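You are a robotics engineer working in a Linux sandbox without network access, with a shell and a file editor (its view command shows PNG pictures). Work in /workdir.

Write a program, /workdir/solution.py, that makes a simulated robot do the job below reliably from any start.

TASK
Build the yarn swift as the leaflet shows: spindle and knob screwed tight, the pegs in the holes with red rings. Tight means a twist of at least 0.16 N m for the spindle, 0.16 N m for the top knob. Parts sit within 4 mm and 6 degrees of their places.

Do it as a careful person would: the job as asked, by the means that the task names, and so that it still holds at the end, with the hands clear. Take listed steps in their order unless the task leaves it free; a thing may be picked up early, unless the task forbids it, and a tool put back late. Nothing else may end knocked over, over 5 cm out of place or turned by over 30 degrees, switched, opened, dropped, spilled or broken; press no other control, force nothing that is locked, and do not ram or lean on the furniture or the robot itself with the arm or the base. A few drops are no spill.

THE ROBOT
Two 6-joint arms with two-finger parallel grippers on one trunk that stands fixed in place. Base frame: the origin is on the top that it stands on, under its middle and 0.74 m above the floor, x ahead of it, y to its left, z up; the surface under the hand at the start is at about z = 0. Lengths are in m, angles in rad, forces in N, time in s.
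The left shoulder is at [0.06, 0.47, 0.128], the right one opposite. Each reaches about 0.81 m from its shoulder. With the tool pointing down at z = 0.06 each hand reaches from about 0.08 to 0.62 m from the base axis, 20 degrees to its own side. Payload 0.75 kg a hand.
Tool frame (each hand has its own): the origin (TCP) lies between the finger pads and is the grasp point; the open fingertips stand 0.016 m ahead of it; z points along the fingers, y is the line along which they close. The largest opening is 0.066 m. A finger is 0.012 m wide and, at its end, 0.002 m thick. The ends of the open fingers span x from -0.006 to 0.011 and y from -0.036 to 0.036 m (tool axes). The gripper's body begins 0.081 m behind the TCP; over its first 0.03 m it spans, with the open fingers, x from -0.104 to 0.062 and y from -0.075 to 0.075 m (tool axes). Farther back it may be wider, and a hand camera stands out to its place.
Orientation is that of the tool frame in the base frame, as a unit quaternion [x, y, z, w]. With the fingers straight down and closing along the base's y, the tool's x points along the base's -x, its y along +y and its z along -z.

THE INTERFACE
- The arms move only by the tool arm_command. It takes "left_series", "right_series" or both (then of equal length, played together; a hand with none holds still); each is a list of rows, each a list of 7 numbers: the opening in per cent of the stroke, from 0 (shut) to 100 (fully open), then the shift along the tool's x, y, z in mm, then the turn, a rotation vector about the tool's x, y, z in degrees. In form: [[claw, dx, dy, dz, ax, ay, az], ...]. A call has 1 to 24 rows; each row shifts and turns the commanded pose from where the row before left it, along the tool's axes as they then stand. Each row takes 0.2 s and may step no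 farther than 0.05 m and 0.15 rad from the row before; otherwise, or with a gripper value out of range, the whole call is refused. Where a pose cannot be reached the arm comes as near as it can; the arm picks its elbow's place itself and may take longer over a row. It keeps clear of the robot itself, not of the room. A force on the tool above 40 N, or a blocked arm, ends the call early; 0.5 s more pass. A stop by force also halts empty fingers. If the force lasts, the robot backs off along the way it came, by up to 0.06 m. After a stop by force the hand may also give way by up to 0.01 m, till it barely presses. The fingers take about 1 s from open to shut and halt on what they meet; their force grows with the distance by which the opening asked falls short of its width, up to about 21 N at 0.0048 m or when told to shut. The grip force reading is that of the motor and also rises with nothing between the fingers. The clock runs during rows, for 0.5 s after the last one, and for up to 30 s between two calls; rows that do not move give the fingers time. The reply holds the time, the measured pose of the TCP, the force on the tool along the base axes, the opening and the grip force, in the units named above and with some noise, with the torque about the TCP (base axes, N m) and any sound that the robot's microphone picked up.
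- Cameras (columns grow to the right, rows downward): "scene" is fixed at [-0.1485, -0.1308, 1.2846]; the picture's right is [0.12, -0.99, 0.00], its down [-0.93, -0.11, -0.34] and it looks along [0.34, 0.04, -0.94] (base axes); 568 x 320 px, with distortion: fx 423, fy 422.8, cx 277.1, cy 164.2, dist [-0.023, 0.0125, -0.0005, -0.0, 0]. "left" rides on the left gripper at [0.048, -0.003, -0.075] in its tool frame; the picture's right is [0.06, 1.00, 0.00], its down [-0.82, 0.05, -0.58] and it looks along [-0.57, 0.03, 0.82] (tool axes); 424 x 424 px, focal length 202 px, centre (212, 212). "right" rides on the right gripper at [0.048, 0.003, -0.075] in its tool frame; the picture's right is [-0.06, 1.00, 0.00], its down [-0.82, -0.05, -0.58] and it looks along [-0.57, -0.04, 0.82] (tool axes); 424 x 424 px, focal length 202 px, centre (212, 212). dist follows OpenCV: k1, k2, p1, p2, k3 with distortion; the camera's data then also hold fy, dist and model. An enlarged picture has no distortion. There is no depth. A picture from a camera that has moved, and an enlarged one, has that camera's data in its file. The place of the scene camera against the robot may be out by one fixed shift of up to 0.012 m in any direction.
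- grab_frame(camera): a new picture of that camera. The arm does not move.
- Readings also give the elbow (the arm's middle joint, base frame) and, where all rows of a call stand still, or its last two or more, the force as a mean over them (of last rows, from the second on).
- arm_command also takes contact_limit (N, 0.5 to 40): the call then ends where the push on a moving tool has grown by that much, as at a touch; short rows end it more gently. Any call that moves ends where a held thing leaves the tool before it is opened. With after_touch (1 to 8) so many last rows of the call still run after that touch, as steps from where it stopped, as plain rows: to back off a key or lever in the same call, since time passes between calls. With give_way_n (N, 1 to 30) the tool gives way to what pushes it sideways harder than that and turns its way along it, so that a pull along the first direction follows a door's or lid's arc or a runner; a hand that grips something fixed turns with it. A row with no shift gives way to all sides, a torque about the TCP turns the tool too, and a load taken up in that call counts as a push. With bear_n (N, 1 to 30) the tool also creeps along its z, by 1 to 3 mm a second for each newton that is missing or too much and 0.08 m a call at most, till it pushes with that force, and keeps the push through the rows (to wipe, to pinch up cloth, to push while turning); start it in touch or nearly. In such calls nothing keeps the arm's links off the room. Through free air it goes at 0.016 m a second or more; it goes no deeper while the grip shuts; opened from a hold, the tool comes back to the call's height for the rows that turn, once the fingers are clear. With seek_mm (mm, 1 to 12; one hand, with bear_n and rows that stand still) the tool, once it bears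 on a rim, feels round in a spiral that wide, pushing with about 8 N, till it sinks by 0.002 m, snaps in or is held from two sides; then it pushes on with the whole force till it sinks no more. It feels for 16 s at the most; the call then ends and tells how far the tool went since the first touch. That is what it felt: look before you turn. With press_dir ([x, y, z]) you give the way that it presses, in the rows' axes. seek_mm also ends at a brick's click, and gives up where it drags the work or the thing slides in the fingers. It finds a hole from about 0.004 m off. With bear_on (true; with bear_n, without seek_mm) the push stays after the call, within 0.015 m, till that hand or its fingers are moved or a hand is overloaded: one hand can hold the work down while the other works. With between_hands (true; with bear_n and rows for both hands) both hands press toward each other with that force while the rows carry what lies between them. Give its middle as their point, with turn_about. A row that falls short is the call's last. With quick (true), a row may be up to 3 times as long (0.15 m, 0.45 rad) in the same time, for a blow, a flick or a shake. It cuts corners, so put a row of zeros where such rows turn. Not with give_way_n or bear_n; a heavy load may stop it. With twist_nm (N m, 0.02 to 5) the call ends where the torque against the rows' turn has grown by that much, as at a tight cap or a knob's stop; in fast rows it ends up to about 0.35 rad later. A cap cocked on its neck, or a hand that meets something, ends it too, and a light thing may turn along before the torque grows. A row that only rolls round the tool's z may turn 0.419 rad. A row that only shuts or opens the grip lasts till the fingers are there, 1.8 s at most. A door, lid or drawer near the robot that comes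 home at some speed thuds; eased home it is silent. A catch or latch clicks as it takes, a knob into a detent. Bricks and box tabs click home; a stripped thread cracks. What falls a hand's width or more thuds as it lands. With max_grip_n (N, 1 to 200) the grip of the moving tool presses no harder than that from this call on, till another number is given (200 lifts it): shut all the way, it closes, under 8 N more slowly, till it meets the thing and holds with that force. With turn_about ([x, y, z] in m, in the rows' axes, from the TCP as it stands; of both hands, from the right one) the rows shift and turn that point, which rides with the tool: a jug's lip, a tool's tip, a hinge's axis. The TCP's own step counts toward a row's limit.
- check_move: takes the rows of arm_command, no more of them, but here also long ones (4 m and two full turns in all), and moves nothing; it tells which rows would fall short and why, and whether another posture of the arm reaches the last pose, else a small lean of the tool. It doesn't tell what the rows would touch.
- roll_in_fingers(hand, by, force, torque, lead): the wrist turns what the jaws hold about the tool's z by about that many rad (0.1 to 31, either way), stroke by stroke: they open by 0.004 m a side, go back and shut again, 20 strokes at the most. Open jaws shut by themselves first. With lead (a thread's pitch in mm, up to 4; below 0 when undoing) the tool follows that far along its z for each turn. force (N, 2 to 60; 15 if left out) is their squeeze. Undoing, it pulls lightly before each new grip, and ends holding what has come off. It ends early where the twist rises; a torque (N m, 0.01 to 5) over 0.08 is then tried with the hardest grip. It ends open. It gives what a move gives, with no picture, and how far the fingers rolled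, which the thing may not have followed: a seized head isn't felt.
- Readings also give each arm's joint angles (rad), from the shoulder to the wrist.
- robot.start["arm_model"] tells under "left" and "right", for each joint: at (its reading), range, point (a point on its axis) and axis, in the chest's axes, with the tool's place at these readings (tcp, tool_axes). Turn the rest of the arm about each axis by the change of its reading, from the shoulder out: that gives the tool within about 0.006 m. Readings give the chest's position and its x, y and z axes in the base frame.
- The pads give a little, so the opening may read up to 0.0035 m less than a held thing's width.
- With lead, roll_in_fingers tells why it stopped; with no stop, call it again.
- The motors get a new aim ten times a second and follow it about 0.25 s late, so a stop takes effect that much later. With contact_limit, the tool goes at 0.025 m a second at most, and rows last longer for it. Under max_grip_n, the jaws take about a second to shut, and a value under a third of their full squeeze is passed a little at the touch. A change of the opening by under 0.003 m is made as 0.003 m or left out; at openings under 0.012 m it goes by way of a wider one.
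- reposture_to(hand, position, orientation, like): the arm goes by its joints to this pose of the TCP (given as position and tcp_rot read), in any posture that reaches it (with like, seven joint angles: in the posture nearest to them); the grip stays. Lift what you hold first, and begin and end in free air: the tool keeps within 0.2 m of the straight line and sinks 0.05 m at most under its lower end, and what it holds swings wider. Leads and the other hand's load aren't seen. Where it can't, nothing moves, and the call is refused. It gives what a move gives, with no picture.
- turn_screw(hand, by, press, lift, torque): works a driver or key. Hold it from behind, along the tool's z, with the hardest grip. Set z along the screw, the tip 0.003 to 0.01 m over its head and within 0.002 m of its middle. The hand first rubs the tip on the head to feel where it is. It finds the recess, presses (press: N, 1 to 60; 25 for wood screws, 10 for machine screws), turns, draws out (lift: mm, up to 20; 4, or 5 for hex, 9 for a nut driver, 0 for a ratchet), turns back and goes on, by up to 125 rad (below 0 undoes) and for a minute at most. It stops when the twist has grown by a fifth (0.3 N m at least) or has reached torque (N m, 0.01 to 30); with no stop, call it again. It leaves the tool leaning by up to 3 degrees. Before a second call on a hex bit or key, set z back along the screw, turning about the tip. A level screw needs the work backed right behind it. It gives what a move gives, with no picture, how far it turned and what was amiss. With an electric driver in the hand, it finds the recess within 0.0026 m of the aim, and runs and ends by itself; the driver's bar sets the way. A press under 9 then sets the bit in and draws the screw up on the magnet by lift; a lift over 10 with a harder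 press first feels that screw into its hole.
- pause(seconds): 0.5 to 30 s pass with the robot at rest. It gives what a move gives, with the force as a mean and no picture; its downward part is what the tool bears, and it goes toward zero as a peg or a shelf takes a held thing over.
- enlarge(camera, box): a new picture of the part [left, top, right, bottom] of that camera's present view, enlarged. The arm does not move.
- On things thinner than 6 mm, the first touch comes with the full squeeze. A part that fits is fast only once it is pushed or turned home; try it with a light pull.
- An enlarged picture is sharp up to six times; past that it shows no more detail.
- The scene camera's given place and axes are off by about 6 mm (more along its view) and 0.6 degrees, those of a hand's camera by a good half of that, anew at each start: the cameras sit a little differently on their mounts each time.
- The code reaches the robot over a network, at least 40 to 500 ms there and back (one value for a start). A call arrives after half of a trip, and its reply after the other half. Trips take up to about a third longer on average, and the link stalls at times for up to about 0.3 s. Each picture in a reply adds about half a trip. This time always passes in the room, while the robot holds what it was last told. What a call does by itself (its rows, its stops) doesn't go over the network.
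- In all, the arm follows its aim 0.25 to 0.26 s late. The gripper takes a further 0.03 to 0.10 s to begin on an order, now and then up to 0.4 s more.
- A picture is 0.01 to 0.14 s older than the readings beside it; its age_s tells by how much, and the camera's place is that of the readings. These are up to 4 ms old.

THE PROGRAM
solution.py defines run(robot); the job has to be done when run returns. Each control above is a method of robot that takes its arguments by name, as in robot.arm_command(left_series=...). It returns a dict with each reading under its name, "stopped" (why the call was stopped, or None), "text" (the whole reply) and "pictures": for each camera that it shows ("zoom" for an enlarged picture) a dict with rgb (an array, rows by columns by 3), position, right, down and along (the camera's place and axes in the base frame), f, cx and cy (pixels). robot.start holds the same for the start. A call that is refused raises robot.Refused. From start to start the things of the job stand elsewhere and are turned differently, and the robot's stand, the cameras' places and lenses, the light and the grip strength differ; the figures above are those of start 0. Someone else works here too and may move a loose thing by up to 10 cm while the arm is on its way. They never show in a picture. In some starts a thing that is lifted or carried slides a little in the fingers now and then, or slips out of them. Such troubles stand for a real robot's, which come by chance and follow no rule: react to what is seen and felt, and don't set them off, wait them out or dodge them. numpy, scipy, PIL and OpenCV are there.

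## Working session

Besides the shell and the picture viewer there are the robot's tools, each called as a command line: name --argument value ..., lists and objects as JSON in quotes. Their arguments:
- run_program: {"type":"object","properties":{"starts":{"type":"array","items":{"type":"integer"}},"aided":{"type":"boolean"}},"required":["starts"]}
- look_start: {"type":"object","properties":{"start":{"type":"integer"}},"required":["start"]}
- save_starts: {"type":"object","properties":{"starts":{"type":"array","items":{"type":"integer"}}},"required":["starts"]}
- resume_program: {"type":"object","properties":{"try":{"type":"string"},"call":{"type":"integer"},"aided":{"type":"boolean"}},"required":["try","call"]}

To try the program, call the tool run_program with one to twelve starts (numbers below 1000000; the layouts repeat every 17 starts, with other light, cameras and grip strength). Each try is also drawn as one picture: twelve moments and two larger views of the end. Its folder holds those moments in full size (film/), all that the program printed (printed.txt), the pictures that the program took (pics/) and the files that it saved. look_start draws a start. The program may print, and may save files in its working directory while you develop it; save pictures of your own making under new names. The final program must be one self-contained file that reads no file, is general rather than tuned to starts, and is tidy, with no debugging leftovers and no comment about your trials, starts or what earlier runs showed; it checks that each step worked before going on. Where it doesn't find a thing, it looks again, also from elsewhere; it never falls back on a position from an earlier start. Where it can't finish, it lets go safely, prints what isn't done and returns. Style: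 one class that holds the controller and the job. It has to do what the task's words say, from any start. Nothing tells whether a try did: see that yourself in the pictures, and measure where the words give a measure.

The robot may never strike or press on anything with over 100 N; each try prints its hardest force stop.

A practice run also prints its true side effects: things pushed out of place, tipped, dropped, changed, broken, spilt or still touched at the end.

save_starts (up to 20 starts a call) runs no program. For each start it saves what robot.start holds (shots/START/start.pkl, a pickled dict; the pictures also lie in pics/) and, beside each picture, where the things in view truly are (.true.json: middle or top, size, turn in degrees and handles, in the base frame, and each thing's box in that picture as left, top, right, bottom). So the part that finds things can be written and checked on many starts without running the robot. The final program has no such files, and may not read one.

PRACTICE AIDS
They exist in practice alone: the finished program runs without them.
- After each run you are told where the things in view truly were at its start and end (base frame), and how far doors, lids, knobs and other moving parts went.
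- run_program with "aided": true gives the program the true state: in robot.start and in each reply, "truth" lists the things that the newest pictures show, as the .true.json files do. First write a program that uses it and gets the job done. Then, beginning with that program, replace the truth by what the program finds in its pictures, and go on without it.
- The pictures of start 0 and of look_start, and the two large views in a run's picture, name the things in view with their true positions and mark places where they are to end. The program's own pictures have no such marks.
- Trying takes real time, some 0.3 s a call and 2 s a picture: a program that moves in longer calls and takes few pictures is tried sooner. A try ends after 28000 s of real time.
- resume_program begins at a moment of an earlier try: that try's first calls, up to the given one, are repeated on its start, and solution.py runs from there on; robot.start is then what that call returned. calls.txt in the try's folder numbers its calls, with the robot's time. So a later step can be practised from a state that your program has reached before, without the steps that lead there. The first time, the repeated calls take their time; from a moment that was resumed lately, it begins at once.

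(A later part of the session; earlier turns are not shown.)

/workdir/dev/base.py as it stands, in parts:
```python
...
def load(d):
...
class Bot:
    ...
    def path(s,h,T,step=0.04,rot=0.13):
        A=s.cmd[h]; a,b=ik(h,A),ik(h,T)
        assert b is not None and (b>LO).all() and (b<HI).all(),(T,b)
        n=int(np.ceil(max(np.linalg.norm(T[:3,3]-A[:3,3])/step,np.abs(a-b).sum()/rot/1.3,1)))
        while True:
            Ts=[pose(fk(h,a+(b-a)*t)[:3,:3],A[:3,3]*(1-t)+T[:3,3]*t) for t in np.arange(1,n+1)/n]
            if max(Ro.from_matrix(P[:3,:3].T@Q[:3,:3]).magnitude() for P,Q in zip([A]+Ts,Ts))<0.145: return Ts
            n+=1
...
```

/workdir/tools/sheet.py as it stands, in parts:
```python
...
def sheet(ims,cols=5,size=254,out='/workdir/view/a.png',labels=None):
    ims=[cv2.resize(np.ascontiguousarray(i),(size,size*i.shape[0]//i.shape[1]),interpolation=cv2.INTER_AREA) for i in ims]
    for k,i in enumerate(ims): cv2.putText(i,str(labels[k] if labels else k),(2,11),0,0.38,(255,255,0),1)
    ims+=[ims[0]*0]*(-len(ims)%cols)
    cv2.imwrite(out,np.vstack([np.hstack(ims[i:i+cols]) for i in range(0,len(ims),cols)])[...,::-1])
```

```bash
cd /workdir; cat src/b_shapes.py src/c_vision.py
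```

```text
# --------------------------------------------------------------- the parts

def ring_points(centre, radius, count):
    angles = (np.arange(count) + 0.5) * 2 * np.pi / count
    radial = np.c_[np.cos(angles), np.sin(angles), np.zeros(count)]
    return np.asarray(centre) + radius * radial, np.cross(UP, radial)


def line_points(start, end, spacing):
    count = max(2, int(np.linalg.norm(end - start) / spacing))
    points = start + np.outer((np.arange(count) + 0.5) / count, end - start)
    return points, np.tile(unit(end - start), (count, 1))


def turned(colour, profile, columns, bore=0.0, marks=()):
    """A round part from its outline (radius, z) and the circles marked on it, all in mm."""
    profile, bore = np.array(profile) * MM, bore * MM
    circles = [ring_points([0, 0, z], r, int(np.clip(r / MM * 3, 16, 90)))
               for r, z in [*profile, *np.reshape(marks, (-1, 2)) * MM]]

    def inside(points):
        radius = np.hypot(points[..., 0], points[..., 1]) + 0.1 * MM
        return (radius < np.interp(points[..., 2], profile[:, 1], profile[:, 0], -1, -1)) & (radius > bore)

    def edges(eye):
        found = list(circles)
        for (r0, z0), (r1, z1) in zip(profile, profile[1:]):
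            grazing = (r0 + (r1 - r0) * (eye[2] - z0) / max(z1 - z0, 1e-9)) / np.hypot(*eye[:2])
            if z1 - z0 > MM and abs(grazing) < 1:
                for angle in np.arctan2(eye[1], eye[0]) + np.array([-1, 1]) * np.arccos(grazing):
                    radial = np.array([np.cos(angle), np.sin(angle), 0])
                    found.append(line_points(r0 * radial + z0 * UP, r1 * radial + z1 * UP, 1.5 * MM))
        return [np.vstack(item) for item in zip(*found)]

    height = profile[-1, 1]
    skin = [ring_points([0, 0, z * MM], r * MM, 8)[0] for r, low, high in columns
            for z in np.linspace(low, high, 2 + int((high - low) / 15))]
    return Record(colour=colour, inside=inside, edges=edges, round=True, skin=np.vstack(skin),
                  middle=height / 2 * UP, size=np.hypot(height / 2, profile[:, 0].max()),
                  blocks=lambda pose: [column(pose, r * MM, (low * MM, high * MM)) for r, low, high in columns])


def plank(colour, length, width, height, holes=(), notch=None):
    """A flat part that lies along x, with holes (x, radius) and a notch (from z, to z), all in mm."""
    x, y, z = length / 2 * MM, width / 2 * MM, height * MM
    holes = np.reshape(holes, (-1, 2)) * MM
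    low, high = np.array(notch or (0, 0)) * MM
    half = 15.5 * MM if notch else 0
    floor, mouth = (low, high) if low else (high, low)
    outline = [(-x, z - mouth), (-x, mouth), (-half, mouth), (-half, floor)][:4 if notch else 2] if notch \
        else [(-x, 0), (-x, z)]
    outline += [(-a, b) for a, b in outline[::-1]]
    lines = [((a, side, b), (c, side, d)) for (a, b), (c, d) in zip(outline, np.roll(outline, 1, 0))
             for side in (-y, y)] + [((a, -y, b), (a, y, b)) for a, b in outline]
    found = [line_points(np.array(a), np.array(b), max(2 * MM, abs(a[0] - b[0]) / 40)) for a, b in lines]
    for at, radius in holes:
        faces = (floor, z - mouth) if notch and at == 0 else (0, z)
        found += [ring_points([at, 0, face], radius, 24 if at == 0 else 12) for face in faces]
    found = [np.vstack(item) for item in zip(*found)]

    def inside(points):
        along, across, up = np.abs(points[..., 0]), np.abs(points[..., 1]), points[..., 2]
        solid = (along < x) & (across < y) & (up > 0) & (up < z) & ~((along < half) & (up > low) & (up < high))
        for at, radius in holes:
            solid &= np.hypot(points[..., 0] - at, across) > radius + 0.1 * MM
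        return solid

    skin = np.array(list(itertools.product(np.linspace(-x, x, int(length / 14)), (-y, y), (0, z))))
    return Record(colour=colour, inside=inside, edges=lambda eye: found, round=False, skin=skin,
                  middle=z / 2 * UP, size=np.hypot(x, y),
                  blocks=lambda pose: [block(pose, (-x, x), (-y, y), (0, z))])


PEG_HOLES = [side * at * MM for side in (-1, 1) for at in (125, 155, 185)]
ARM_HOLES = [(0, 5.4)] + [(at / MM, 5) for at in PEG_HOLES]
SHAPES = {
    "foot": turned("pale", [(75, 0), (75, 34)], [(75, 0, 34)], marks=[(8, 34), (4.3, 34)]),
    "spindle": turned("brown", [(3, 0), (4, 1.5), (4, 8), (14.75, 8), (14.75, 32), (5, 32), (5, 59), (4, 59),
                                (4, 67.5), (3, 69)], [(4, 0, 8), (15, 8, 32), (5, 32, 69)]),
    "washer": turned("white", [(16, 0), (16, 8)], [(16, 0, 8)], 5.5, [(6.5, 8)]),
    "pale arm": plank("pale", 400, 30, 18, ARM_HOLES, (9, 18)),
    "dark arm": plank("brown", 400, 30, 18, ARM_HOLES, (0, 9)),
    "knob": turned("red", [(14.75, 0), (14.75, 20), (11, 24)], [(15, 0, 24)]),
    "peg": turned("pale", [(4.75, 0), (4.75, 16), (8, 16), (8, 86), (10.5, 92), (10.5, 100), (6, 106)],
                  [(5, 0, 16), (8, 16, 88), (10.5, 88, 106)]),
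    "rack": plank("pale", 150, 60, 24),
}


# ------------------------------------------------------------------ vision

def project(picture, points):
    """Pixel places (column, row) and depths of points."""
    local = carry(invert(picture.camera), points)
    depth = np.maximum(local[..., 2:], 1e-3)
    return local[..., :2] / depth * picture.f + picture.centre, local[..., 2]


def features(picture):
    """Rays, in the camera's axes, and descriptors of the picture's key points outside the robot."""
    bright = cv2.erode(cv2.medianBlur(picture.rgb.max(2), 9), np.ones((9, 9))) > 70
    sift = cv2.SIFT_create(1500, contrastThreshold=0.012)
    keys, marks = sift.detectAndCompute(cv2.cvtColor(picture.rgb, cv2.COLOR_RGB2GRAY), bright.astype(np.uint8))
    if len(keys) < 2:
        return np.zeros((2, 3)), np.zeros((2, 128))
    places = (np.array([key.pt for key in keys]) - 0.25 - picture.centre) / picture.f
    return unit(np.c_[places, np.ones(len(keys))]), np.sqrt(marks / marks.sum(1, keepdims=True))


def meet(cameras, matches):
    """For matched rays: where they meet, their depths, the sine between them and how far they miss, as an angle."""
    first, second = (cameras[matches[:, k].astype(int)] for k in (0, 1))
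    ray_a = np.einsum("nij,nj->ni", first[:, :3, :3], matches[:, 2:5])
    ray_b = np.einsum("nij,nj->ni", second[:, :3, :3], matches[:, 5:8])
    base = second[:, :3, 3] - first[:, :3, 3]
    normal, plane_a, plane_b = np.cross(ray_a, ray_b), np.cross(base, ray_a), np.cross(base, ray_b)
    square = (normal**2).sum(1) + 1e-12
    depths = np.array([(plane_b * normal).sum(1), (plane_a * normal).sum(1)]) / square
    miss = (plane_a * ray_b).sum(1) / np.sqrt((plane_a**2 + plane_b**2).sum(1) + 1e-12)
    return first[:, :3, 3] + ray_a * depths[0, :, None], depths, np.sqrt(square), miss


def match_pictures(pictures):
    """Rows of (picture, picture, ray, ray) for key points that two pictures share."""
    found = [features(picture) for picture in pictures]
    cameras = np.array([picture.camera for picture in pictures])
    rows = [np.zeros((0, 8))]
    for i, j in itertools.combinations(range(len(pictures)), 2):
        gaps = 1 - found[i][1] @ found[j][1].T
        best, runner_up = np.partition(gaps, 1, axis=1)[:, :2].T
        nearest = gaps.argmin(1)
        kept = np.flatnonzero((best < 0.56 * runner_up) & (gaps.argmin(0)[nearest] == np.arange(len(gaps))))
        matches = np.c_[np.tile((i, j), (len(kept), 1)), found[i][0][kept], found[j][0][nearest[kept]]]
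        _, depths, sine, miss = meet(cameras, matches)
        likely = (np.abs(miss) < 0.12) & (depths.min(0) > 0.12) & (depths.max(0) < 1) & (sine > 0.1)
        if likely.sum() >= 10:
            rows.append(matches[likely])
    return np.vstack(rows)
```

```bash
cd /workdir; cat src/d_motion.py; cat solution.py; cat dev/truth.py
```

```text
# ----------------------------------------------------------------- the job

class Trouble(Exception):
    """A step did not go as planned."""


# Tool poses for the survey: x, y, z in cm; yaw, pitch and roll in degrees.
SURVEY = {
    "right": [(25, -50, 25, -80, -5, 0), (33, -44, 24, -20, -10, 15), (22, -38, 24, 10, 15, 0),
              (22, -22, 24, 0, 10, -20), (36, -22, 22, -35, -10, 10), (38, -19, 19, -70, -35, -20),
              (35, -17, 20, -60, 50, -40), (28, -6, 19, -15, 20, 0), (37, -22, 20, 50, 50, 15),
              (33, -10, 21, 50, -10, -15), (35, -25, 24, 85, -10, 20), (35, -18, 22, 90, -45, 35),
              (39, -4, 25, 180, -50, 10), (27, -18, 24, 165, -5, 0), (34, -44, 25, 150, -15, -10)],
    "left": [(27, 33, 25, 55, -15, 0), (36, 26, 24, 0, -5, -15), (21, 25, 24, -25, 10, 0),
             (21, 10, 22, 0, 10, 20), (36, 13, 22, 20, -10, -10), (37, -6, 19, 60, -30, 30),
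             (38, -7, 29, 20, 40, 30), (29, 1, 18, 0, 15, 0), (32, 5, 20, -50, -10, 15),
             (35, 22, 24, -80, 0, -20), (39, 4, 26, -130, 15, -35), (27, 12, 23, -150, -5, 0),
             (28, 16, 23, -140, -15, -40), (34, 33, 25, -135, -10, 10)],
}
TRAVEL_ROOM = 18 * MM


class SwiftBuilder:
    """The controller of both arms and the job that they do."""

    def __init__(self, robot):
        self.robot = robot
        self.state = robot.start
        self.random = np.random.default_rng(0)
        self.offset = {hand: np.zeros(6) for hand in SIDES}  # true joint angles less their readings
        self.sag = {hand: np.zeros(6) for hand in SIDES}  # commands less the readings, friction aside
        self.command = {hand: self.reading(hand) for hand in SIDES}
        self.command_known = dict.fromkeys(SIDES, False)
        self.claw = dict.fromkeys(SIDES, 100.0)
        self.told_mount = {hand: invert(self.reading(hand)) @ self.told_camera(robot.start["pictures"][hand])
                           for hand in SIDES}
        self.mount = dict(self.told_mount)
        self.held = dict.fromkeys(SIDES)
        self.things = []
        self.furniture = [block(np.eye(4), (-1, 1), (-1, 1), (0, 0.13)),
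                          block(np.eye(4), (0.48, 1), (-1, 1), (0, 0.27))]

    def note(self, *words):
        pass

    # ---- readings

    def reading(self, hand):
        pose = shift(*self.state[f"{hand}_position"])
        pose[:3, :3] = Rotation.from_quat(self.state[f"{hand}_tcp_rot"]).as_matrix()
        return pose

    def joints(self, hand):
        return joints_for(hand, self.reading(hand)) + self.offset[hand]

    def tool(self, hand):
        return forward(hand, self.joints(hand))

    def gap(self, hand):
        return self.state[f"{hand}_finger_gap"]

    # ---- commands

    def update(self, reply):
        self.state = reply
        for hand, thing in self.held.items():
            if thing:
                thing.pose = self.tool(hand) @ thing.in_tool

    def rows_for(self, hand, poses):
        steps = [step_of(invert(a) @ b) for a, b in zip([self.command[hand], *poses], poses)]
        return [[self.claw[hand], *np.round(np.r_[step[:3] / MM, step[3:] / DEG], 5).tolist()] for step in steps]

    def play(self, hand, poses, **options):
        """Command the poses in turn. Returns why the arm stopped early, or None."""
        for first in range(0, len(poses), 24):
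            batch = poses[first:first + 24]
            self.update(self.robot.arm_command(**{f"{hand}_series": self.rows_for(hand, batch)}, **options))
            stop = self.state["stopped"] or ("out of reach" if "out of reach" in self.state["text"] else None)
            if stop:
                self.note("stop", hand, stop[:110])
                self.command[hand] = self.reading(hand)
                self.command_known[hand] = "now the measured one" in stop
                row = re.search(r"row (\d+).*on the row's line", stop)
                if row:
                    end = batch[int(row.group(1)) - 1]
                    along = unit(batch[-1][:3, 3] - batch[max(int(row.group(1)) - 4, 0)][:3, 3])
                    behind = along * (along @ (self.command[hand] - end)[:3, 3])
                    self.command[hand] = shift(*behind) @ end
                return stop
            self.command[hand] = batch[-1]
        return None

    def commands_for(self, hand, path):
        """Command poses for a path of true joint angles, in steps that a row allows."""
        poses, last = [], joints_for(hand, self.command[hand])
        for q in path:
            q = q - self.offset[hand] + self.sag[hand]
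            step = step_of(invert(forward(hand, last)) @ forward(hand, q))
            count = 1 + int(max(np.linalg.norm(step[:3]) / 0.045, np.linalg.norm(step[3:]) / 0.14))
            poses += [forward(hand, between) for between in np.linspace(last, q, count + 1)[1:]]
            last = q
        return poses

    def follow(self, hand, path, **options):
        return self.play(hand, self.commands_for(hand, path), **options)

    def set_gap(self, hand, gap):
        self.claw[hand] = float(np.clip(100 * gap / FULL_GAP, 0, 100))
        self.play(hand, [self.command[hand]])

    def pin_command(self, hand):
        """After a stop the commanded pose is only roughly known: set it anew, in free air."""
        if not self.command_known[hand]:
            pose = self.command[hand]
            try:
                self.update(self.robot.reposture_to(
                    hand=hand, position=pose[:3, 3].tolist(), like=self.state[f"{hand}_joint angles"],
                    orientation=Rotation.from_matrix(pose[:3, :3]).as_quat().tolist()))
            except self.robot.Refused:
                return
            self.command_known[hand] = True

    # ---- keeping clear

    def obstacles(self, without=()):
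        things = [thing for thing in self.things if not any(thing is other for other in without)]
        return robot_blocks() + self.furniture + [item for thing in things for item in thing.shape.blocks(thing.pose)]

    def room_test(self, hand, gap=None, load=None):
        """A function that gives the least distance from anything at given joint angles."""
        gap = self.gap(hand) if gap is None else gap
        load = load or self.held[hand]
        blocks = self.obstacles([load]) + [block(np.eye(4), (-1, 1), (-1, 1), (-1, 0.02))]
        other = arm_balls(OTHER[hand], self.joints(OTHER[hand]), self.gap(OTHER[hand]))[0]
        skin = np.c_[carry(load.in_tool, load.shape.skin), np.zeros(len(load.shape.skin))] if load else None

        def room(q):
            balls, tool = arm_balls(hand, q, gap)
            least = np.inf
            if load:
                points = np.c_[carry(tool, skin[:, :3]), skin[:, 3]]
                least = ball_distance(points, balls[-9:])
                balls = np.vstack([balls, points])
            return min(least, (distances(blocks, balls[:, :3]) - balls[:, 3]).min(), ball_distance(balls, other))
        return room

    def within_range(self, hand, pose, spare=0.0):
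        """The joint angles for pose, or None where the arm can't take it."""
        q = joints_for(hand, pose)
        low, high = joint_range(hand)
        read = q - self.offset[hand]
        return q if (read > low + spare).all() and (read < high - spare).all() else None

    def route(self, hand, goal):
        """Joint angles to pass through so that the arm and its load touch nothing."""
        start, room = self.joints(hand), self.room_test(hand)
        ends = [(q, room(q) - 3 * MM) for q in (start, goal)]
        low, high = joint_range(hand) + self.offset[hand]

        def free(a, b):
            count = 2 + int(np.abs((b - a) * (1, 1, 1, 0.6, 0.6, 0.4)).sum() / 0.04)
            for q in self.random.permutation(np.linspace(a, b, count)):
                if room(q) < min(TRAVEL_ROOM, *(need + 0.03 * np.abs(q - end).max() for end, need in ends)):
                    return False
            return True

        def raised(q, height):
            return np.clip(joints_for(hand, shift(0, 0, height) @ forward(hand, q)), low, high)

        if free(start, goal):
            return [goal]
        trees = [[[start]], [[goal]]]
        for attempt in range(240):
            near, far = trees[attempt % 2], trees[1 - attempt % 2]
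            if attempt < 8:
                q = raised(near[0][0], 0.04 * (1 + attempt // 2))
            else:
                q = raised(start + self.random.uniform() * (goal - start), self.random.uniform(0, 0.2))
                q = np.clip(q + self.random.normal(size=6) * (0.2, 0.1, 0.1, 0.2, 0.2, 0.6), low, high)
            nearest = [sorted(tree, key=lambda branch: np.abs(branch[-1] - q).sum())[:3] for tree in (near, far)]
            branch = next((branch + [q] for branch in nearest[0] if free(branch[-1], q)), None)
            if branch:
                near.append(branch)
                rest = next((rest for rest in nearest[1] if free(rest[-1], q)), None)
                if rest:
                    path = (branch + rest[::-1])[::1 if attempt % 2 == 0 else -1]
                    for index in range(len(path) - 2, 0, -1):
                        if free(path[index - 1], path[index + 1]):
                            del path[index]
                    return path[1:]
        raise Trouble(f"no free way for the {hand} arm")

    # ---- moving

    def travel(self, hand, goal):
        """Go to the joint angles goal through free air."""
        self.pin_command(hand)
        corners = [self.joints(hand)] + self.route(hand, goal)
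        path = []
        for a, b in zip(corners, corners[1:]):
            probes = [forward(hand, q) for q in np.linspace(a, b, 9)]
            steps = np.array([step_of(invert(p) @ r) for p, r in zip(probes, probes[1:])])
            rows = 8 * max(np.linalg.norm(steps[:, :3], axis=1).max() / 0.035,
                           np.linalg.norm(steps[:, 3:], axis=1).max() / 0.135)
            pace = np.r_[0.4, np.ones(int(np.ceil(max(rows - 1.2, 0)))), 0.6, 0.25]
            path += [a + (b - a) * share for share in np.cumsum(pace) / pace.sum()]
        stop = self.follow(hand, path)
        if stop:
            raise Trouble(f"the {hand} arm was stopped on its way: {stop}")
        moved = np.clip((corners[-1] - corners[-2]) / 0.02, -1, 1)
        self.sag[hand] += 0.7 * (goal - self.joints(hand) - FRICTION * moved) * (0, 1, 1, 0.5, 1, 0)

    def park(self, hand):
        goal = joints_for(hand, pointing([0.27, 0.54 * SIDES[hand], 0.28], 0))
        if np.abs(goal - self.joints(hand)).max() > 0.1:
            self.travel(hand, goal)

    # ---- looking

    @staticmethod
    def told_camera(shot):
        pose = shift(*shot["position"])
        pose[:3, :3] = Rotation.from_matrix(np.transpose([shot["right"], shot["down"], shot["along"]])).as_matrix()
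        return pose

    def place_camera(self, picture):
        """Give the picture its true camera pose and that of the tool."""
        read = joints_for(picture.hand, picture.told @ invert(self.told_mount[picture.hand]))
        picture.tool = forward(picture.hand, read + self.offset[picture.hand])
        picture.camera = picture.tool @ self.mount[picture.hand]

    def photograph(self, hand, point=None, radius=0.0):
        """A picture by this hand's camera, enlarged to the ball of radius round point if that is given."""
        whole = self.robot.start["pictures"][hand]
        if point is None:
            shot = self.robot.grab_frame(camera=hand)["pictures"][hand]
        else:
            view = Record(camera=self.tool(hand) @ self.mount[hand], f=whole["f"], centre=(whole["cx"], whole["cy"]))
            place, depth = project(view, point)
            side = whole["rgb"].shape[0]
            half = int(np.clip(1.15 * whole["f"] * radius / max(depth, 0.02), side / 12 + 1, side / 2))
            left, top = np.clip(place - half, 0, side - 2 * half).astype(int).tolist()
            shot = self.robot.enlarge(camera=hand, box=[left, top, left + 2 * half, top + 2 * half])["pictures"]["zoom"]
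        picture = Record(hand=hand, rgb=np.asarray(shot["rgb"]), f=shot["f"], told=self.told_camera(shot),
                         centre=np.array([shot["cx"], shot["cy"]]) - 0.5,
                         robot=np.vstack([arm_balls(side, self.joints(side), self.gap(side))[0] for side in SIDES]))
        self.place_camera(picture)
        return picture

    def survey(self):
        """Pictures of the whole table by the hands that are empty."""
        pictures = []
        for hand in SIDES:
            if self.held[hand]:
                continue
            self.park(OTHER[hand])
            for x, y, z, yaw, pitch, roll in SURVEY[hand]:
                pose = pointing(np.array([x, y, z]) / 100, yaw * DEG, pitch * DEG) @ turn("x", roll * DEG)
                q = self.within_range(hand, pose)
                if q is not None and self.room_test(hand)(q) > TRAVEL_ROOM:
                    self.travel(hand, q)
                    pictures.append(self.photograph(hand))
                    pictures[-1].mount = invert(self.reading(hand)) @ pictures[-1].told
        return pictures

    def calibrate(self, pictures):
        """Fit the joints' offsets and the cameras' mounts so that the pictures agree. Returns the points seen."""
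        for hand in SIDES:
            steps = [step_of(invert(self.told_mount[hand]) @ item.mount) for item in pictures if item.hand == hand]
            self.told_mount[hand] = self.told_mount[hand] @ nudge(np.mean(steps, 0))
        matches = match_pictures(pictures)
        spread = np.repeat([0.04, 0.004, 0.006], [6, 3, 3])

        def misses(values):
            for hand, own in zip(SIDES, values.reshape(2, -1) * spread):
                self.offset[hand], self.mount[hand] = own[:6], self.told_mount[hand] @ nudge(own[6:])
            for picture in pictures:
                self.place_camera(picture)
            return meet(np.array([picture.camera for picture in pictures]), matches)

        values = np.zeros(24)
        for scale in (50e-3, 25e-3, 12e-3, 6e-3, 3e-3, 2e-3, 2e-3, 2e-3):
            miss = misses(values)[3]
            slopes = np.array([(misses(values + 1e-4 * axis)[3] - miss) / 1e-4 for axis in np.eye(24)])
            weights = min(1, 300 / max(len(miss), 1)) / (scale**2 + miss**2)
            values -= np.linalg.solve(slopes * weights @ slopes.T + np.eye(24), slopes @ (weights * miss) + values)
        points, _, sine, miss = misses(values)
        good = np.abs(miss) < 3e-3
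        self.note("calibration", len(pictures), len(miss), good.sum(), (values.reshape(2, -1) * spread / MM).round(1))
        if good.sum() < 100:
            raise Trouble("the pictures show too little to calibrate the arms")
        return points[good & (sine > 0.25)]

    def sight_is_free(self, eye, point, without):
        line = np.linspace(eye, point, 30)[3:-3]
        return distances(self.obstacles(without), line).min() > 0

    def go_to_view(self, hand, thing, point, distance, unlike=()):
        """Bring the camera to where it sees point, from a direction unlike the given ones."""
        now, room, options = self.joints(hand), self.room_test(hand), []
        for away, yaw, pitch in itertools.product((1, 1.35, 1.8), range(0, 360, 20), (-30, -10, 10, 25, 45)):
            aim = np.array([-np.sin(10 * DEG), 0, np.cos(10 * DEG)])
            pose = pointing(point, yaw * DEG, pitch * DEG) @ shift(*-(self.mount[hand][:3, 3] + away * distance * aim))
            q = self.within_range(hand, pose, 0.03)
            sight = pose[:3, :3] @ aim
            if q is not None and all(sight @ other < np.cos(35 * DEG) for other in unlike):
                cost = np.abs(q - now).max() + 4 * (away - 1) + 3 * abs(np.arccos(-sight[2]) - 30 * DEG)
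                options.append((cost, q, sight, away * distance))
        for _, q, sight, length in sorted(options, key=lambda option: option[0]):
            if room(q) > TRAVEL_ROOM and self.sight_is_free(point - sight * length, point, [thing, self.held[hand]]):
                self.travel(hand, q)
                return sight
        return None
import sys; sys.path.insert(0,'/workdir/dev')
from truth import *
import pickle,base,time
def run(robot):
    out=open('out.txt','w',1); np.set_printoptions(precision=2,suppress=True,linewidth=200)
    b=SwiftBuilder(base.Log(robot)); b.note=lambda *w:print('%.0f'%b.state['t'],*w,file=out)
    P=b.survey(); t=time.time(); X=b.calibrate(P); b.note('cal time',time.time()-t)
    b.things,b.furniture=true_things(start_no(),gauge(b)); close=[]
    todo=[t for t in b.things if t.name not in('rack','peg')]+[t for t in b.things if t.name=='peg'][::2]
    for h in ('left','right'):
        b.park(OTHER[h])
        for t in todo:
            X0=carry(t.pose,t.shape.middle)
            if (X0[1]>-0.02)!=(h=='left'): continue
            seen=[];pics=[]
            try:
                for i in range(2):
                    s=b.go_to_view(h,t,X0,0.16+0.3*t.shape.size,seen)
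                    if s is None: b.note('no view',t.name); break
                    seen.append(s); pics.append(b.photograph(h,X0,t.shape.size+0.015))
                    if t.shape.size>0.07: pics.append(b.photograph(h,X0+[0,0,0.01],0.04))
            except Trouble as e: b.note(t.name,e)
            close.append((t.name,t.pose,pics)); b.note(t.name,len(pics),b.sag[h]*1000)
    for p in P+[p for c in close for p in c[2]]: p.rgb=cv2.imencode('.png',p.rgb)[1]
    pickle.dump(dict(P=P,X=X,close=close,G=gauge(b),offset=b.offset,mount=b.mount),open('data.pkl','wb'))
import json,glob,re,os,numpy as np
from swift import *
def truth(start):
    T={}
    for s in os.listdir('/workdir/shots'):
        if int(s)%17==start%17:
            for f in glob.glob(f'/workdir/shots/{s}/pics/*.true.json'):
                for t in json.load(open(f))['things']: T[(t['name'],tuple(np.round(t['centre'],2)))]=t
    return list(T.values())
NAMES={'swift foot':'foot','thick washer':'washer','pale arm':'pale arm','dark arm':'dark arm','yarn peg':'peg','spindle':'spindle','top knob':'knob','spindle rack':'rack','peg holder':'rack'}
def gauge(b): return shift(.06,0,0)@turn('z',np.mean([b.offset[h][0] for h in SIDES]))@shift(-.06,0,0)
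def true_things(start,G=np.eye(4)):
    out=[];furn=[]
    for t in truth(start):
        P=G@shift(*t['centre'])@turn('z',t['yaw']*DEG)
        if t['name'] in NAMES:
            n=NAMES[t['name']]; s=SHAPES[n]; out.append(Record(name=n,shape=s,pose=P@turn('x',t['tilt']*DEG)@shift(*-s.middle),raw=t))
        elif t['name']=='leaflet' and t['centre'][1]<0.3: furn.append(block(P,(-.22,.22),(-.1,.1),(-.14,.14)))
    return out,furn or [block(np.eye(4),(.52,1),(-.6,.1),(0,.28))]
def start_no(): return int(re.search(r'start(\d+)$',os.getcwd()).group(1))
```

```bash
cd /workdir; cat dev/base.py; cat tools/sheet.py tools/build.sh; ls runs/021_start18; cat shots/0/pics/000_scene.true.json | head -c 5000
```

```text
import numpy as np, pickle, time, cv2
from scipy.spatial.transform import Rotation as Ro
SIDE={'left':1,'right':-1}
def rz(a): c,s=np.cos(a),np.sin(a); return np.array([[c,-s,0],[s,c,0],[0,0,1.]])
def ry(a): c,s=np.cos(a),np.sin(a); return np.array([[c,0,s],[0,1.,0],[-s,0,c]])
def rx(a): c,s=np.cos(a),np.sin(a); return np.array([[1.,0,0],[0,c,-s],[0,s,c]])
def pose(R,p): T=np.eye(4); T[:3,:3]=R; T[:3,3]=p; return T
def down(p,yaw=0,tilt=0,roll=0): return pose(rz(np.radians(yaw))@ry(np.pi-np.radians(tilt))@rx(np.radians(roll)),p)
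L1,A1,L2,L3=0.3059,0.1959,0.3,0.1997
LO=np.array([-3.054,-1.815,0.035,-3.054,-1.83,-3.054]); HI=np.array([3.054,1.2217,3.106,3.054,2.199,3.054])
def sh(h): return np.array([0.06,0.47*SIDE[h],0.128])
def fk(h,c):
    R=rz(c[0]); e=sh(h)+R@ry(c[1]+A1)[:,2]*L1; R=R@ry(c[1]+c[2]); w=e+R[:,2]*L2
    R=R@rz(c[3])@ry(c[4])@rz(c[5]); return pose(R,w+R[:,2]*L3)
def ik(h,T):
    w=T[:3,3]-L3*T[:3,2]-sh(h); hd=np.arctan2(w[1],w[0]); r=np.hypot(w[0],w[1]); d=np.hypot(r,w[2])
    if d>L1+L2: return None
    a=np.arctan2(r,w[2])-np.arccos((L1**2+d*d-L2**2)/(2*L1*d)); b=np.pi-np.arccos((L1**2+L2**2-d*d)/(2*L1*L2))
    M=(rz(hd)@ry(a+b)).T@T[:3,:3]
    return np.array([hd,a-A1,b+A1,np.arctan2(M[1,2],M[0,2]),np.arccos(M[2,2]),np.arctan2(M[2,1],-M[2,0])])
def canon(h,q):
    q=np.array(q)[[0,1,3,4,5,6]]; return q*np.array([-1,1,1,-1,1,-1]) if h=='left' else q
def rpose(r,h): return pose(Ro.from_quat(r[h+'_tcp_rot']).as_matrix(),r[h+'_position'])
class Log:
    def __init__(s,robot): s.r=robot; s.start=robot.start; s.Refused=robot.Refused; s.f=open('log.pkl','wb'); s.tag=''; s.put('start',{},robot.start,0)
    def put(s,n,k,r,dt):
        r=dict(r); r['pictures']={c:{**p,'rgb':cv2.imencode('.png',p['rgb'],[cv2.IMWRITE_PNG_COMPRESSION,1])[1]} for c,p in r.get('pictures',{}).items()}
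        pickle.dump((n,k,r,dt,s.tag),s.f); s.f.flush()
    def __getattr__(s,n):
        def f(**k):
            t=time.time(); r=getattr(s.r,n)(**k); s.put(n,k,r,time.time()-t); return r
        return f
def load(d):
    out=[]
    with open(d+'/log.pkl','rb') as f:
        while True:
            try: e=pickle.load(f)
            except Exception: break
            for p in e[2]['pictures'].values(): p['rgb']=cv2.imdecode(p['rgb'],1)
            out.append(e)
    return out
class Bot:
    def __init__(s,robot):
        s.r=Log(robot); s.last=robot.start; s.cmd={h:rpose(s.last,h) for h in SIDE}; s.claw={h:100 for h in SIDE}
    def rows(s,h,Ts):
        out=[]
        for T in Ts:
            D=np.linalg.inv(s.cmd[h])@T; s.cmd[h]=T
            out.append([s.claw[h],*map(float,D[:3,3]*1000),*map(float,Ro.from_matrix(D[:3,:3]).as_rotvec(degrees=True))])
        return out
    def path(s,h,T,step=0.04,rot=0.13):
        A=s.cmd[h]; a,b=ik(h,A),ik(h,T)
        assert b is not None and (b>LO).all() and (b<HI).all(),(T,b)
        n=int(np.ceil(max(np.linalg.norm(T[:3,3]-A[:3,3])/step,np.abs(a-b).sum()/rot/1.3,1)))
        while True:
            Ts=[pose(fk(h,a+(b-a)*t)[:3,:3],A[:3,3]*(1-t)+T[:3,3]*t) for t in np.arange(1,n+1)/n]
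            if max(Ro.from_matrix(P[:3,:3].T@Q[:3,:3]).magnitude() for P,Q in zip([A]+Ts,Ts))<0.145: return Ts
            n+=1
    def move(s,h,T,step=0.04,**k):
        rows=s.rows(h,s.path(h,T,step))
        for i in range(0,len(rows),24):
            s.last=s.r.arm_command(**{h+'_series':rows[i:i+24]},**k)
            if s.last['stopped'] or 'out of reach' in s.last['text']:
                print('STOP',s.last['stopped'],extra(s.last)); s.cmd[h]=rpose(s.last,h); break
        return s.last
    def grip(s,h,c,**k):
        s.claw[h]=c; s.last=s.r.arm_command(**{h+'_series':[[c,0,0,0,0,0,0]]},**k); return s.last
    def still(s,h,n=1,**k):
        s.last=s.r.arm_command(**{h+'_series':[[s.claw[h],0,0,0,0,0,0]]*n},**k); return s.last
    def pic(s,c): return s.r.grab_frame(camera=c)['pictures'][c]
    def zoom(s,c,box): return s.r.enlarge(camera=c,box=[int(b) for b in box])['pictures']['zoom']

def expo(v): v=np.array(v,float); return pose(Ro.from_rotvec(v[3:]).as_matrix(),v[:3])
OFF0={'left':np.array([-23.84,2.83,-7.87,6.65,-36.68,4.2])/1000,'right':np.array([-23.6,-1.35,2.97,9.32,38.79,6.99])/1000}
MNT0={'left':np.array([-1.51,-4.3,3.19,0.2,-0.37,-0.19])/1000,'right':np.array([4.3,-0.01,-2.17,-2.14,1.66,0.43])/1000}
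class CBot(Bot):
    off=OFF0; mnt=MNT0
    def __init__(s,robot):
        super().__init__(robot); s.bias={h:np.zeros(6) for h in SIDE}
    def q(s,h): return ik(h,rpose(s.last,h))+s.off[h]
    def T(s,h): return fk(h,s.q(h))
    def go(s,h,T,step=0.04,**k):
        q=ik(h,T); assert q is not None,T
        return s.move(h,fk(h,q-s.off[h]+s.bias[h]),step,**k)
    def settle(s,h,T,n=2,back=0.008,axis=None):
        q=ik(h,T); U=T.copy(); U[:3,3]-=0.005*(np.array([0,0,-1.]) if axis is None else axis); sg=np.where(q-ik(h,U)>=-1e-4,1,-1); errs=[]
        for i in range(n):
            qc=q-s.off[h]+s.bias[h]
            rows=s.rows(h,[fk(h,qc-sg*0.02*a) for a in (1,1,0.6,0.25,0,0)])
            s.last=s.r.arm_command(**{h+'_series':rows}); e=q-s.q(h); errs.append((s.T(h)[:3,3]-T[:3,3])*1000)
            if i<n-1: s.bias[h]=s.bias[h]+e
        return errs
    def cam(s,h,p):
        C=pose(np.array([p['right'],p['down'],p['along']]).T,p['position']); Tr=rpose(s.last,h)
        return s.T(h)@np.linalg.inv(Tr)@C@expo(s.mnt[h])
    def look(s,h,X,rad):
        p=s.r.start['pictures'][h]; C=pose(np.array([p['right'],p['down'],p['along']]).T,p['position'])
        C=s.T(h)@np.linalg.inv(rpose(s.r.start,h))@C@expo(s.mnt[h]); y=np.linalg.inv(C)@np.r_[X,1]
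        u=y[:2]/y[2]*202.2+212; w=max(rad/y[2]*202.2,35); u=np.clip(u,w,424-w)
        return s.zoom(h,[u[0]-w,u[1]-w,u[0]+w,u[1]+w])
def aim(X,dist,yaw,tilt):
    """tool pose whose camera looks at X, a little above the picture's middle"""
    T=down([0,0,0],yaw,tilt); a=np.radians(12); T[:3,3]=np.array(X)-T[:3,:3]@(np.array([0.048,0,-0.075])+dist*np.array([-np.sin(a),0,np.cos(a)])); return T

def extra(r): return [x for x in r['text'].split('\n') if not x.startswith(('left_','right_','chest','t:')) and 'allow' not in x]
def mine(X):
    X=np.array(X,float); return rz(-0.022)@(X-[0.06,0,0])+[0.06,0,0]

DEAD=np.array([7,10,6,6,5,6])*1e-3
def servo(s,h,T,tol=0.0004,tip=(0,0,0),axis=None,n=14,out=None):
    q=ik(h,T); axis=T[:3,2] if axis is None else axis; tip=np.r_[tip,1]; push=np.zeros(6); sg0=np.zeros(6); hist=[]
    for i in range(n):
        M=s.T(h); d=(T@tip-M@tip)[:3]; lat=d-axis*(d@axis); ang=Ro.from_matrix(M[:3,:3].T@T[:3,:3]).magnitude(); hist.append(round(np.linalg.norm(lat)*1000,1))
        done=np.linalg.norm(lat)<tol and abs(d@axis)<0.0015 and ang<0.02
        qm=s.q(h); e=q-qm
        if not done and ang<0.02 and abs(d@axis)<0.0015:
            J=np.array([((fk(h,qm+1e-4*u)-fk(h,qm))@tip)[:3]/1e-4 for u in np.eye(6)]).T
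            best=None
            for js in [(0,),(1,),(2,),(4,),(3,),(0,1),(0,2),(0,4),(3,4),(3,1),(3,2),(0,1,2)]:
                js=list(js); W=np.eye(3)-0.75*np.outer(axis,axis); x=np.linalg.lstsq(W@J[:,js],W@d,rcond=None)[0]
                cost=np.linalg.norm(W@(d-J[:,js]@x))+0.00012*len(js)+0.03*np.abs(x-e[js]).sum()
                if best is None or cost<best[0]: best=(cost,js,x)
            e=np.zeros(6); e[best[1]]=best[2]
        sg=np.where(np.abs(e)>0.0007,np.sign(e),0)*(not done)
        push=np.where(sg==sg0,push+0.0015,0.65*DEAD); sg0=sg
        s.last=s.r.arm_command(**{h+'_series':s.rows(h,[fk(h,qm+e*(sg!=0)+sg*push-s.off[h]+s.bias[h])])})
        if done: break
    if out: print('servo',hist,((s.T(h)@tip-T@tip)[:3]*1000).round(1),file=out)
CBot.servo=servo

def cmd_from_log(d,n):
    L=load(d); cmd={h:rpose(L[0][2],h) for h in SIDE}; claw={h:100 for h in SIDE}
    for e in L[1:n+1]:
        if e[0]=='arm_command':
            for h in SIDE:
                for r in e[1].get(h+'_series',[]):
                    cmd[h]=cmd[h]@expo(np.r_[np.array(r[1:4])/1000,np.radians(r[4:])]); claw[h]=r[0]
    return cmd,claw,L[0][2]

def tr(x,y,z): return pose(np.eye(3),[x,y,z])
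def land(s,h,T,tol=0.0005,tip=(0,0,0),axis=(0,0,-1.),n=6,up=0.015,m=0.032,out=None):
    axis=np.array(axis); tip=np.r_[tip,1]; q=ik(h,T); d=ik(h,tr(*(-axis*up))@T)-q; d=np.where(np.abs(d)<m,np.where(d>1e-4,m,-m),d); hist=[]
    for i in range(n):
        qc=q-s.off[h]+s.bias[h]
        s.last=s.r.arm_command(**{h+'_series':s.rows(h,[fk(h,qc+d*a) for a in (1,1,.7,.45,.25,.1,0)])})
        e=((s.T(h)-T)@tip)[:3]; lat=np.linalg.norm(e-axis*(e@axis)); hist.append((round(float(lat*1000),1),round(float(e@axis*1000),1)))
        if lat<tol and abs(e@axis)<0.0015: break
        s.bias[h]=s.bias[h]+(q-s.q(h))*(1 if i==0 else 0.7)
    if out: print('land',hist,(e*1000).round(1),file=out)
CBot.land=land
def resync(s,h): s.cmd[h]=fk(h,ik(h,rpose(s.last,h))+s.bias[h])
CBot.resync=resync
def absolute(s,h,T):
    P=fk(h,ik(h,T)-s.off[h]); s.last=s.r.reposture_to(hand=h,position=P[:3,3].tolist(),orientation=Ro.from_matrix(P[:3,:3]).as_quat().tolist()); s.cmd[h]=P; s.bias[h]=np.zeros(6)
CBot.absolute=absolute
def resumed(robot,d=None,n=0):
    st0=load('/workdir/runs/009_start0')[0][2]
    class R0:
        start=st0; Refused=robot.Refused
        def __getattr__(s,n): return getattr(robot,n)
    b=CBot(R0())
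    if d: b.cmd,b.claw,_=cmd_from_log(d,n)
    b.last=b.r.pause(seconds=0.5)
    if not d:
        for h in SIDE: b.resync(h); b.claw[h]=0 if b.last[h+'_gripper_force']>3 else b.last[h+'_finger_gap']/0.00066
    out=open('out.txt','w',1); np.set_printoptions(precision=2,suppress=True,linewidth=200)
    def st(tag,h): print(tag,'t',b.last['t'],(b.T(h)[:3,3]*1000).round(1),'q7',b.q(h)[5].round(2),b.last[h+'_finger_gap'],b.last[h+'_gripper_force'],b.last[h+'_force'],b.last[h+'_ft_torque'],[x[:150] for x in extra(b.last)],file=out)
    return b,out,st
import cv2,numpy as np
def sheet(ims,cols=5,size=254,out='/workdir/view/a.png',labels=None):
    ims=[cv2.resize(np.ascontiguousarray(i),(size,size*i.shape[0]//i.shape[1]),interpolation=cv2.INTER_AREA) for i in ims]
    for k,i in enumerate(ims): cv2.putText(i,str(labels[k] if labels else k),(2,11),0,0.38,(255,255,0),1)
    ims+=[ims[0]*0]*(-len(ims)%cols)
    cv2.imwrite(out,np.vstack([np.hstack(ims[i:i+cols]) for i in range(0,len(ims),cols)])[...,::-1])
#!/bin/bash
cat /workdir/src/[a-z]_*.py > /workdir/dev/swift.py
calls.txt
data.pkl
film
film.png
log.pkl
out.txt
pics
printed.txt
solution.py
{"time_s": 0.0, "things": [{"name": "swift foot", "centre": [0.237, -0.147, 0.017], "size": [0.15, 0.15, 0.034], "yaw": 88.0, "tilt": 0, "foot_top_z": [0.0, 0.034], "box": [268, 163, 316, 212]}, {"name": "thick washer", "centre": [0.53, 0.14, 0.004], "size": [0.032, 0.032, 0.008], "yaw": -84.0, "tilt": 0, "foot_top_z": [0.0, 0.008]}, {"name": "pale arm", "centre": [0.417, -0.111, 0.021], "size": [0.4, 0.03, 0.018], "yaw": -86.0, "tilt": 0, "foot_top_z": [0.012, 0.03], "box": [226, 125, 349, 141]}, {"name": "dark arm", "centre": [0.481, -0.106, 0.021], "size": [0.4, 0.03, 0.018], "yaw": -86.0, "tilt": 0, "foot_top_z": [0.012, 0.03], "box":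 [245, 108, 335, 123]}, {"name": "yarn peg", "centre": [0.304, 0.094, 0.061], "size": [0.021, 0.021, 0.106], "yaw": 70.0, "tilt": 0, "foot_top_z": [0.008, 0.114], "box": [212, 143, 221, 159]}, {"name": "yarn peg", "centre": [0.27, 0.0, 0.061], "size": [0.021, 0.021, 0.106], "yaw": 70.0, "tilt": 0, "foot_top_z": [0.008, 0.114], "box": [241, 158, 250, 173]}, {"name": "yarn peg", "centre": [0.244, -0.303, 0.061], "size": [0.021, 0.021, 0.106], "yaw": 115.0, "tilt": 0, "foot_top_z": [0.008, 0.114], "box": [340, 178, 351, 192]}, {"name": "yarn peg", "centre": [0.287, -0.394, 0.061], "size": [0.021, 0.021, 0.106], "yaw": 115.0, "tilt": 0, "foot_top_z": [0.008, 0.114], "box": [370, 168, 383, 182]}, {"name": "spindle", "centre": [0.253, 0.215, 0.015], "size": [0.03, 0.03, 0.069], "yaw": -112.0, "tilt": 90, "foot_top_z": [0.0, 0.03], "box": [169, 161, 188, 175]}, {"name": "top knob", "centre": [0.389, -0.392, 0.012], "size": [0.03, 0.03, 0.024], "yaw": -100.0, "tilt": 0, "foot_top_z": [0.0, 0.024], "box": [368, 148, 375, 157]}, {"name": "spindle rack", "centre": [0.287, 0.047, 0.012], "size": [0.15, 0.06, 0.024], "yaw": -110.0, "tilt": 0, "foot_top_z": [0.0, 0.024], "box": [207, 148, 259, 184]}, {"name": "arm rest", "centre": [0.449, -0.108, 0.006], "size": [0.186, 0.1, 0.012], "yaw": -86.0, "tilt": 0, "foot_top_z": [0.0, 0.012], "box": [258, 119, 315, 142]}, {"name": "peg holder", "centre": [0.266, -0.349, 0.012], "size": [0.15, 0.06, 0.024], "yaw": -65.0, "tilt": 0, "foot_top_z": [0.0, 0.024], "box": [331, 170, 383, 203]}, {"name": "leaflet", "centre": [0.638, -0.136, 0.133], "size": [0.42, 0.193, 0.265], "yaw": -87.0, "tilt": 0, "foot_top_z": [0.0, 0.265], "box": [236, 9, 379, 107]}]}
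```

View /workdir/start0/pics/000_scene.png

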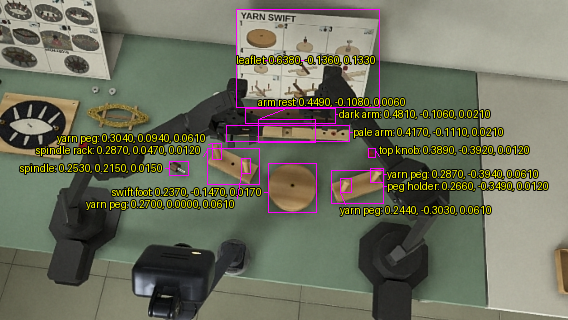

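```bash
cd /workdir; cat > dev/ds.py <<'E'
import sys; sys.path[:0]=['/workdir/dev','/workdir/tools']
import pickle,glob
from truth import *
from sheet import sheet
np.set_printoptions(precision=2,suppress=True,linewidth=200)
def dataset(start):
    d=pickle.load(open(sorted(glob.glob(f'/workdir/runs/*_start{start}/data.pkl'))[-1],'rb'))
    for p in d['P']+[p for c in d['close'] for p in c[2]]: p.rgb=cv2.imdecode(p.rgb,1)
    return d
STARTS=[18,19,21,22,24,26,27,28,30,31,32,33]
E
python -c "
from dev.ds import *
d=dataset(24)
ims=[p.rgb for c in d['close'] for p in c[2]]; lab=[c[0] for c in d['close'] for p in c[2]]
print(ims[0].shape,len(ims)); sheet(ims,6,250,labels=lab)
sheet([p.rgb for p in d['P']],6,250,out='view/b.png')
"
```

```text
(424, 424, 3) 22
```

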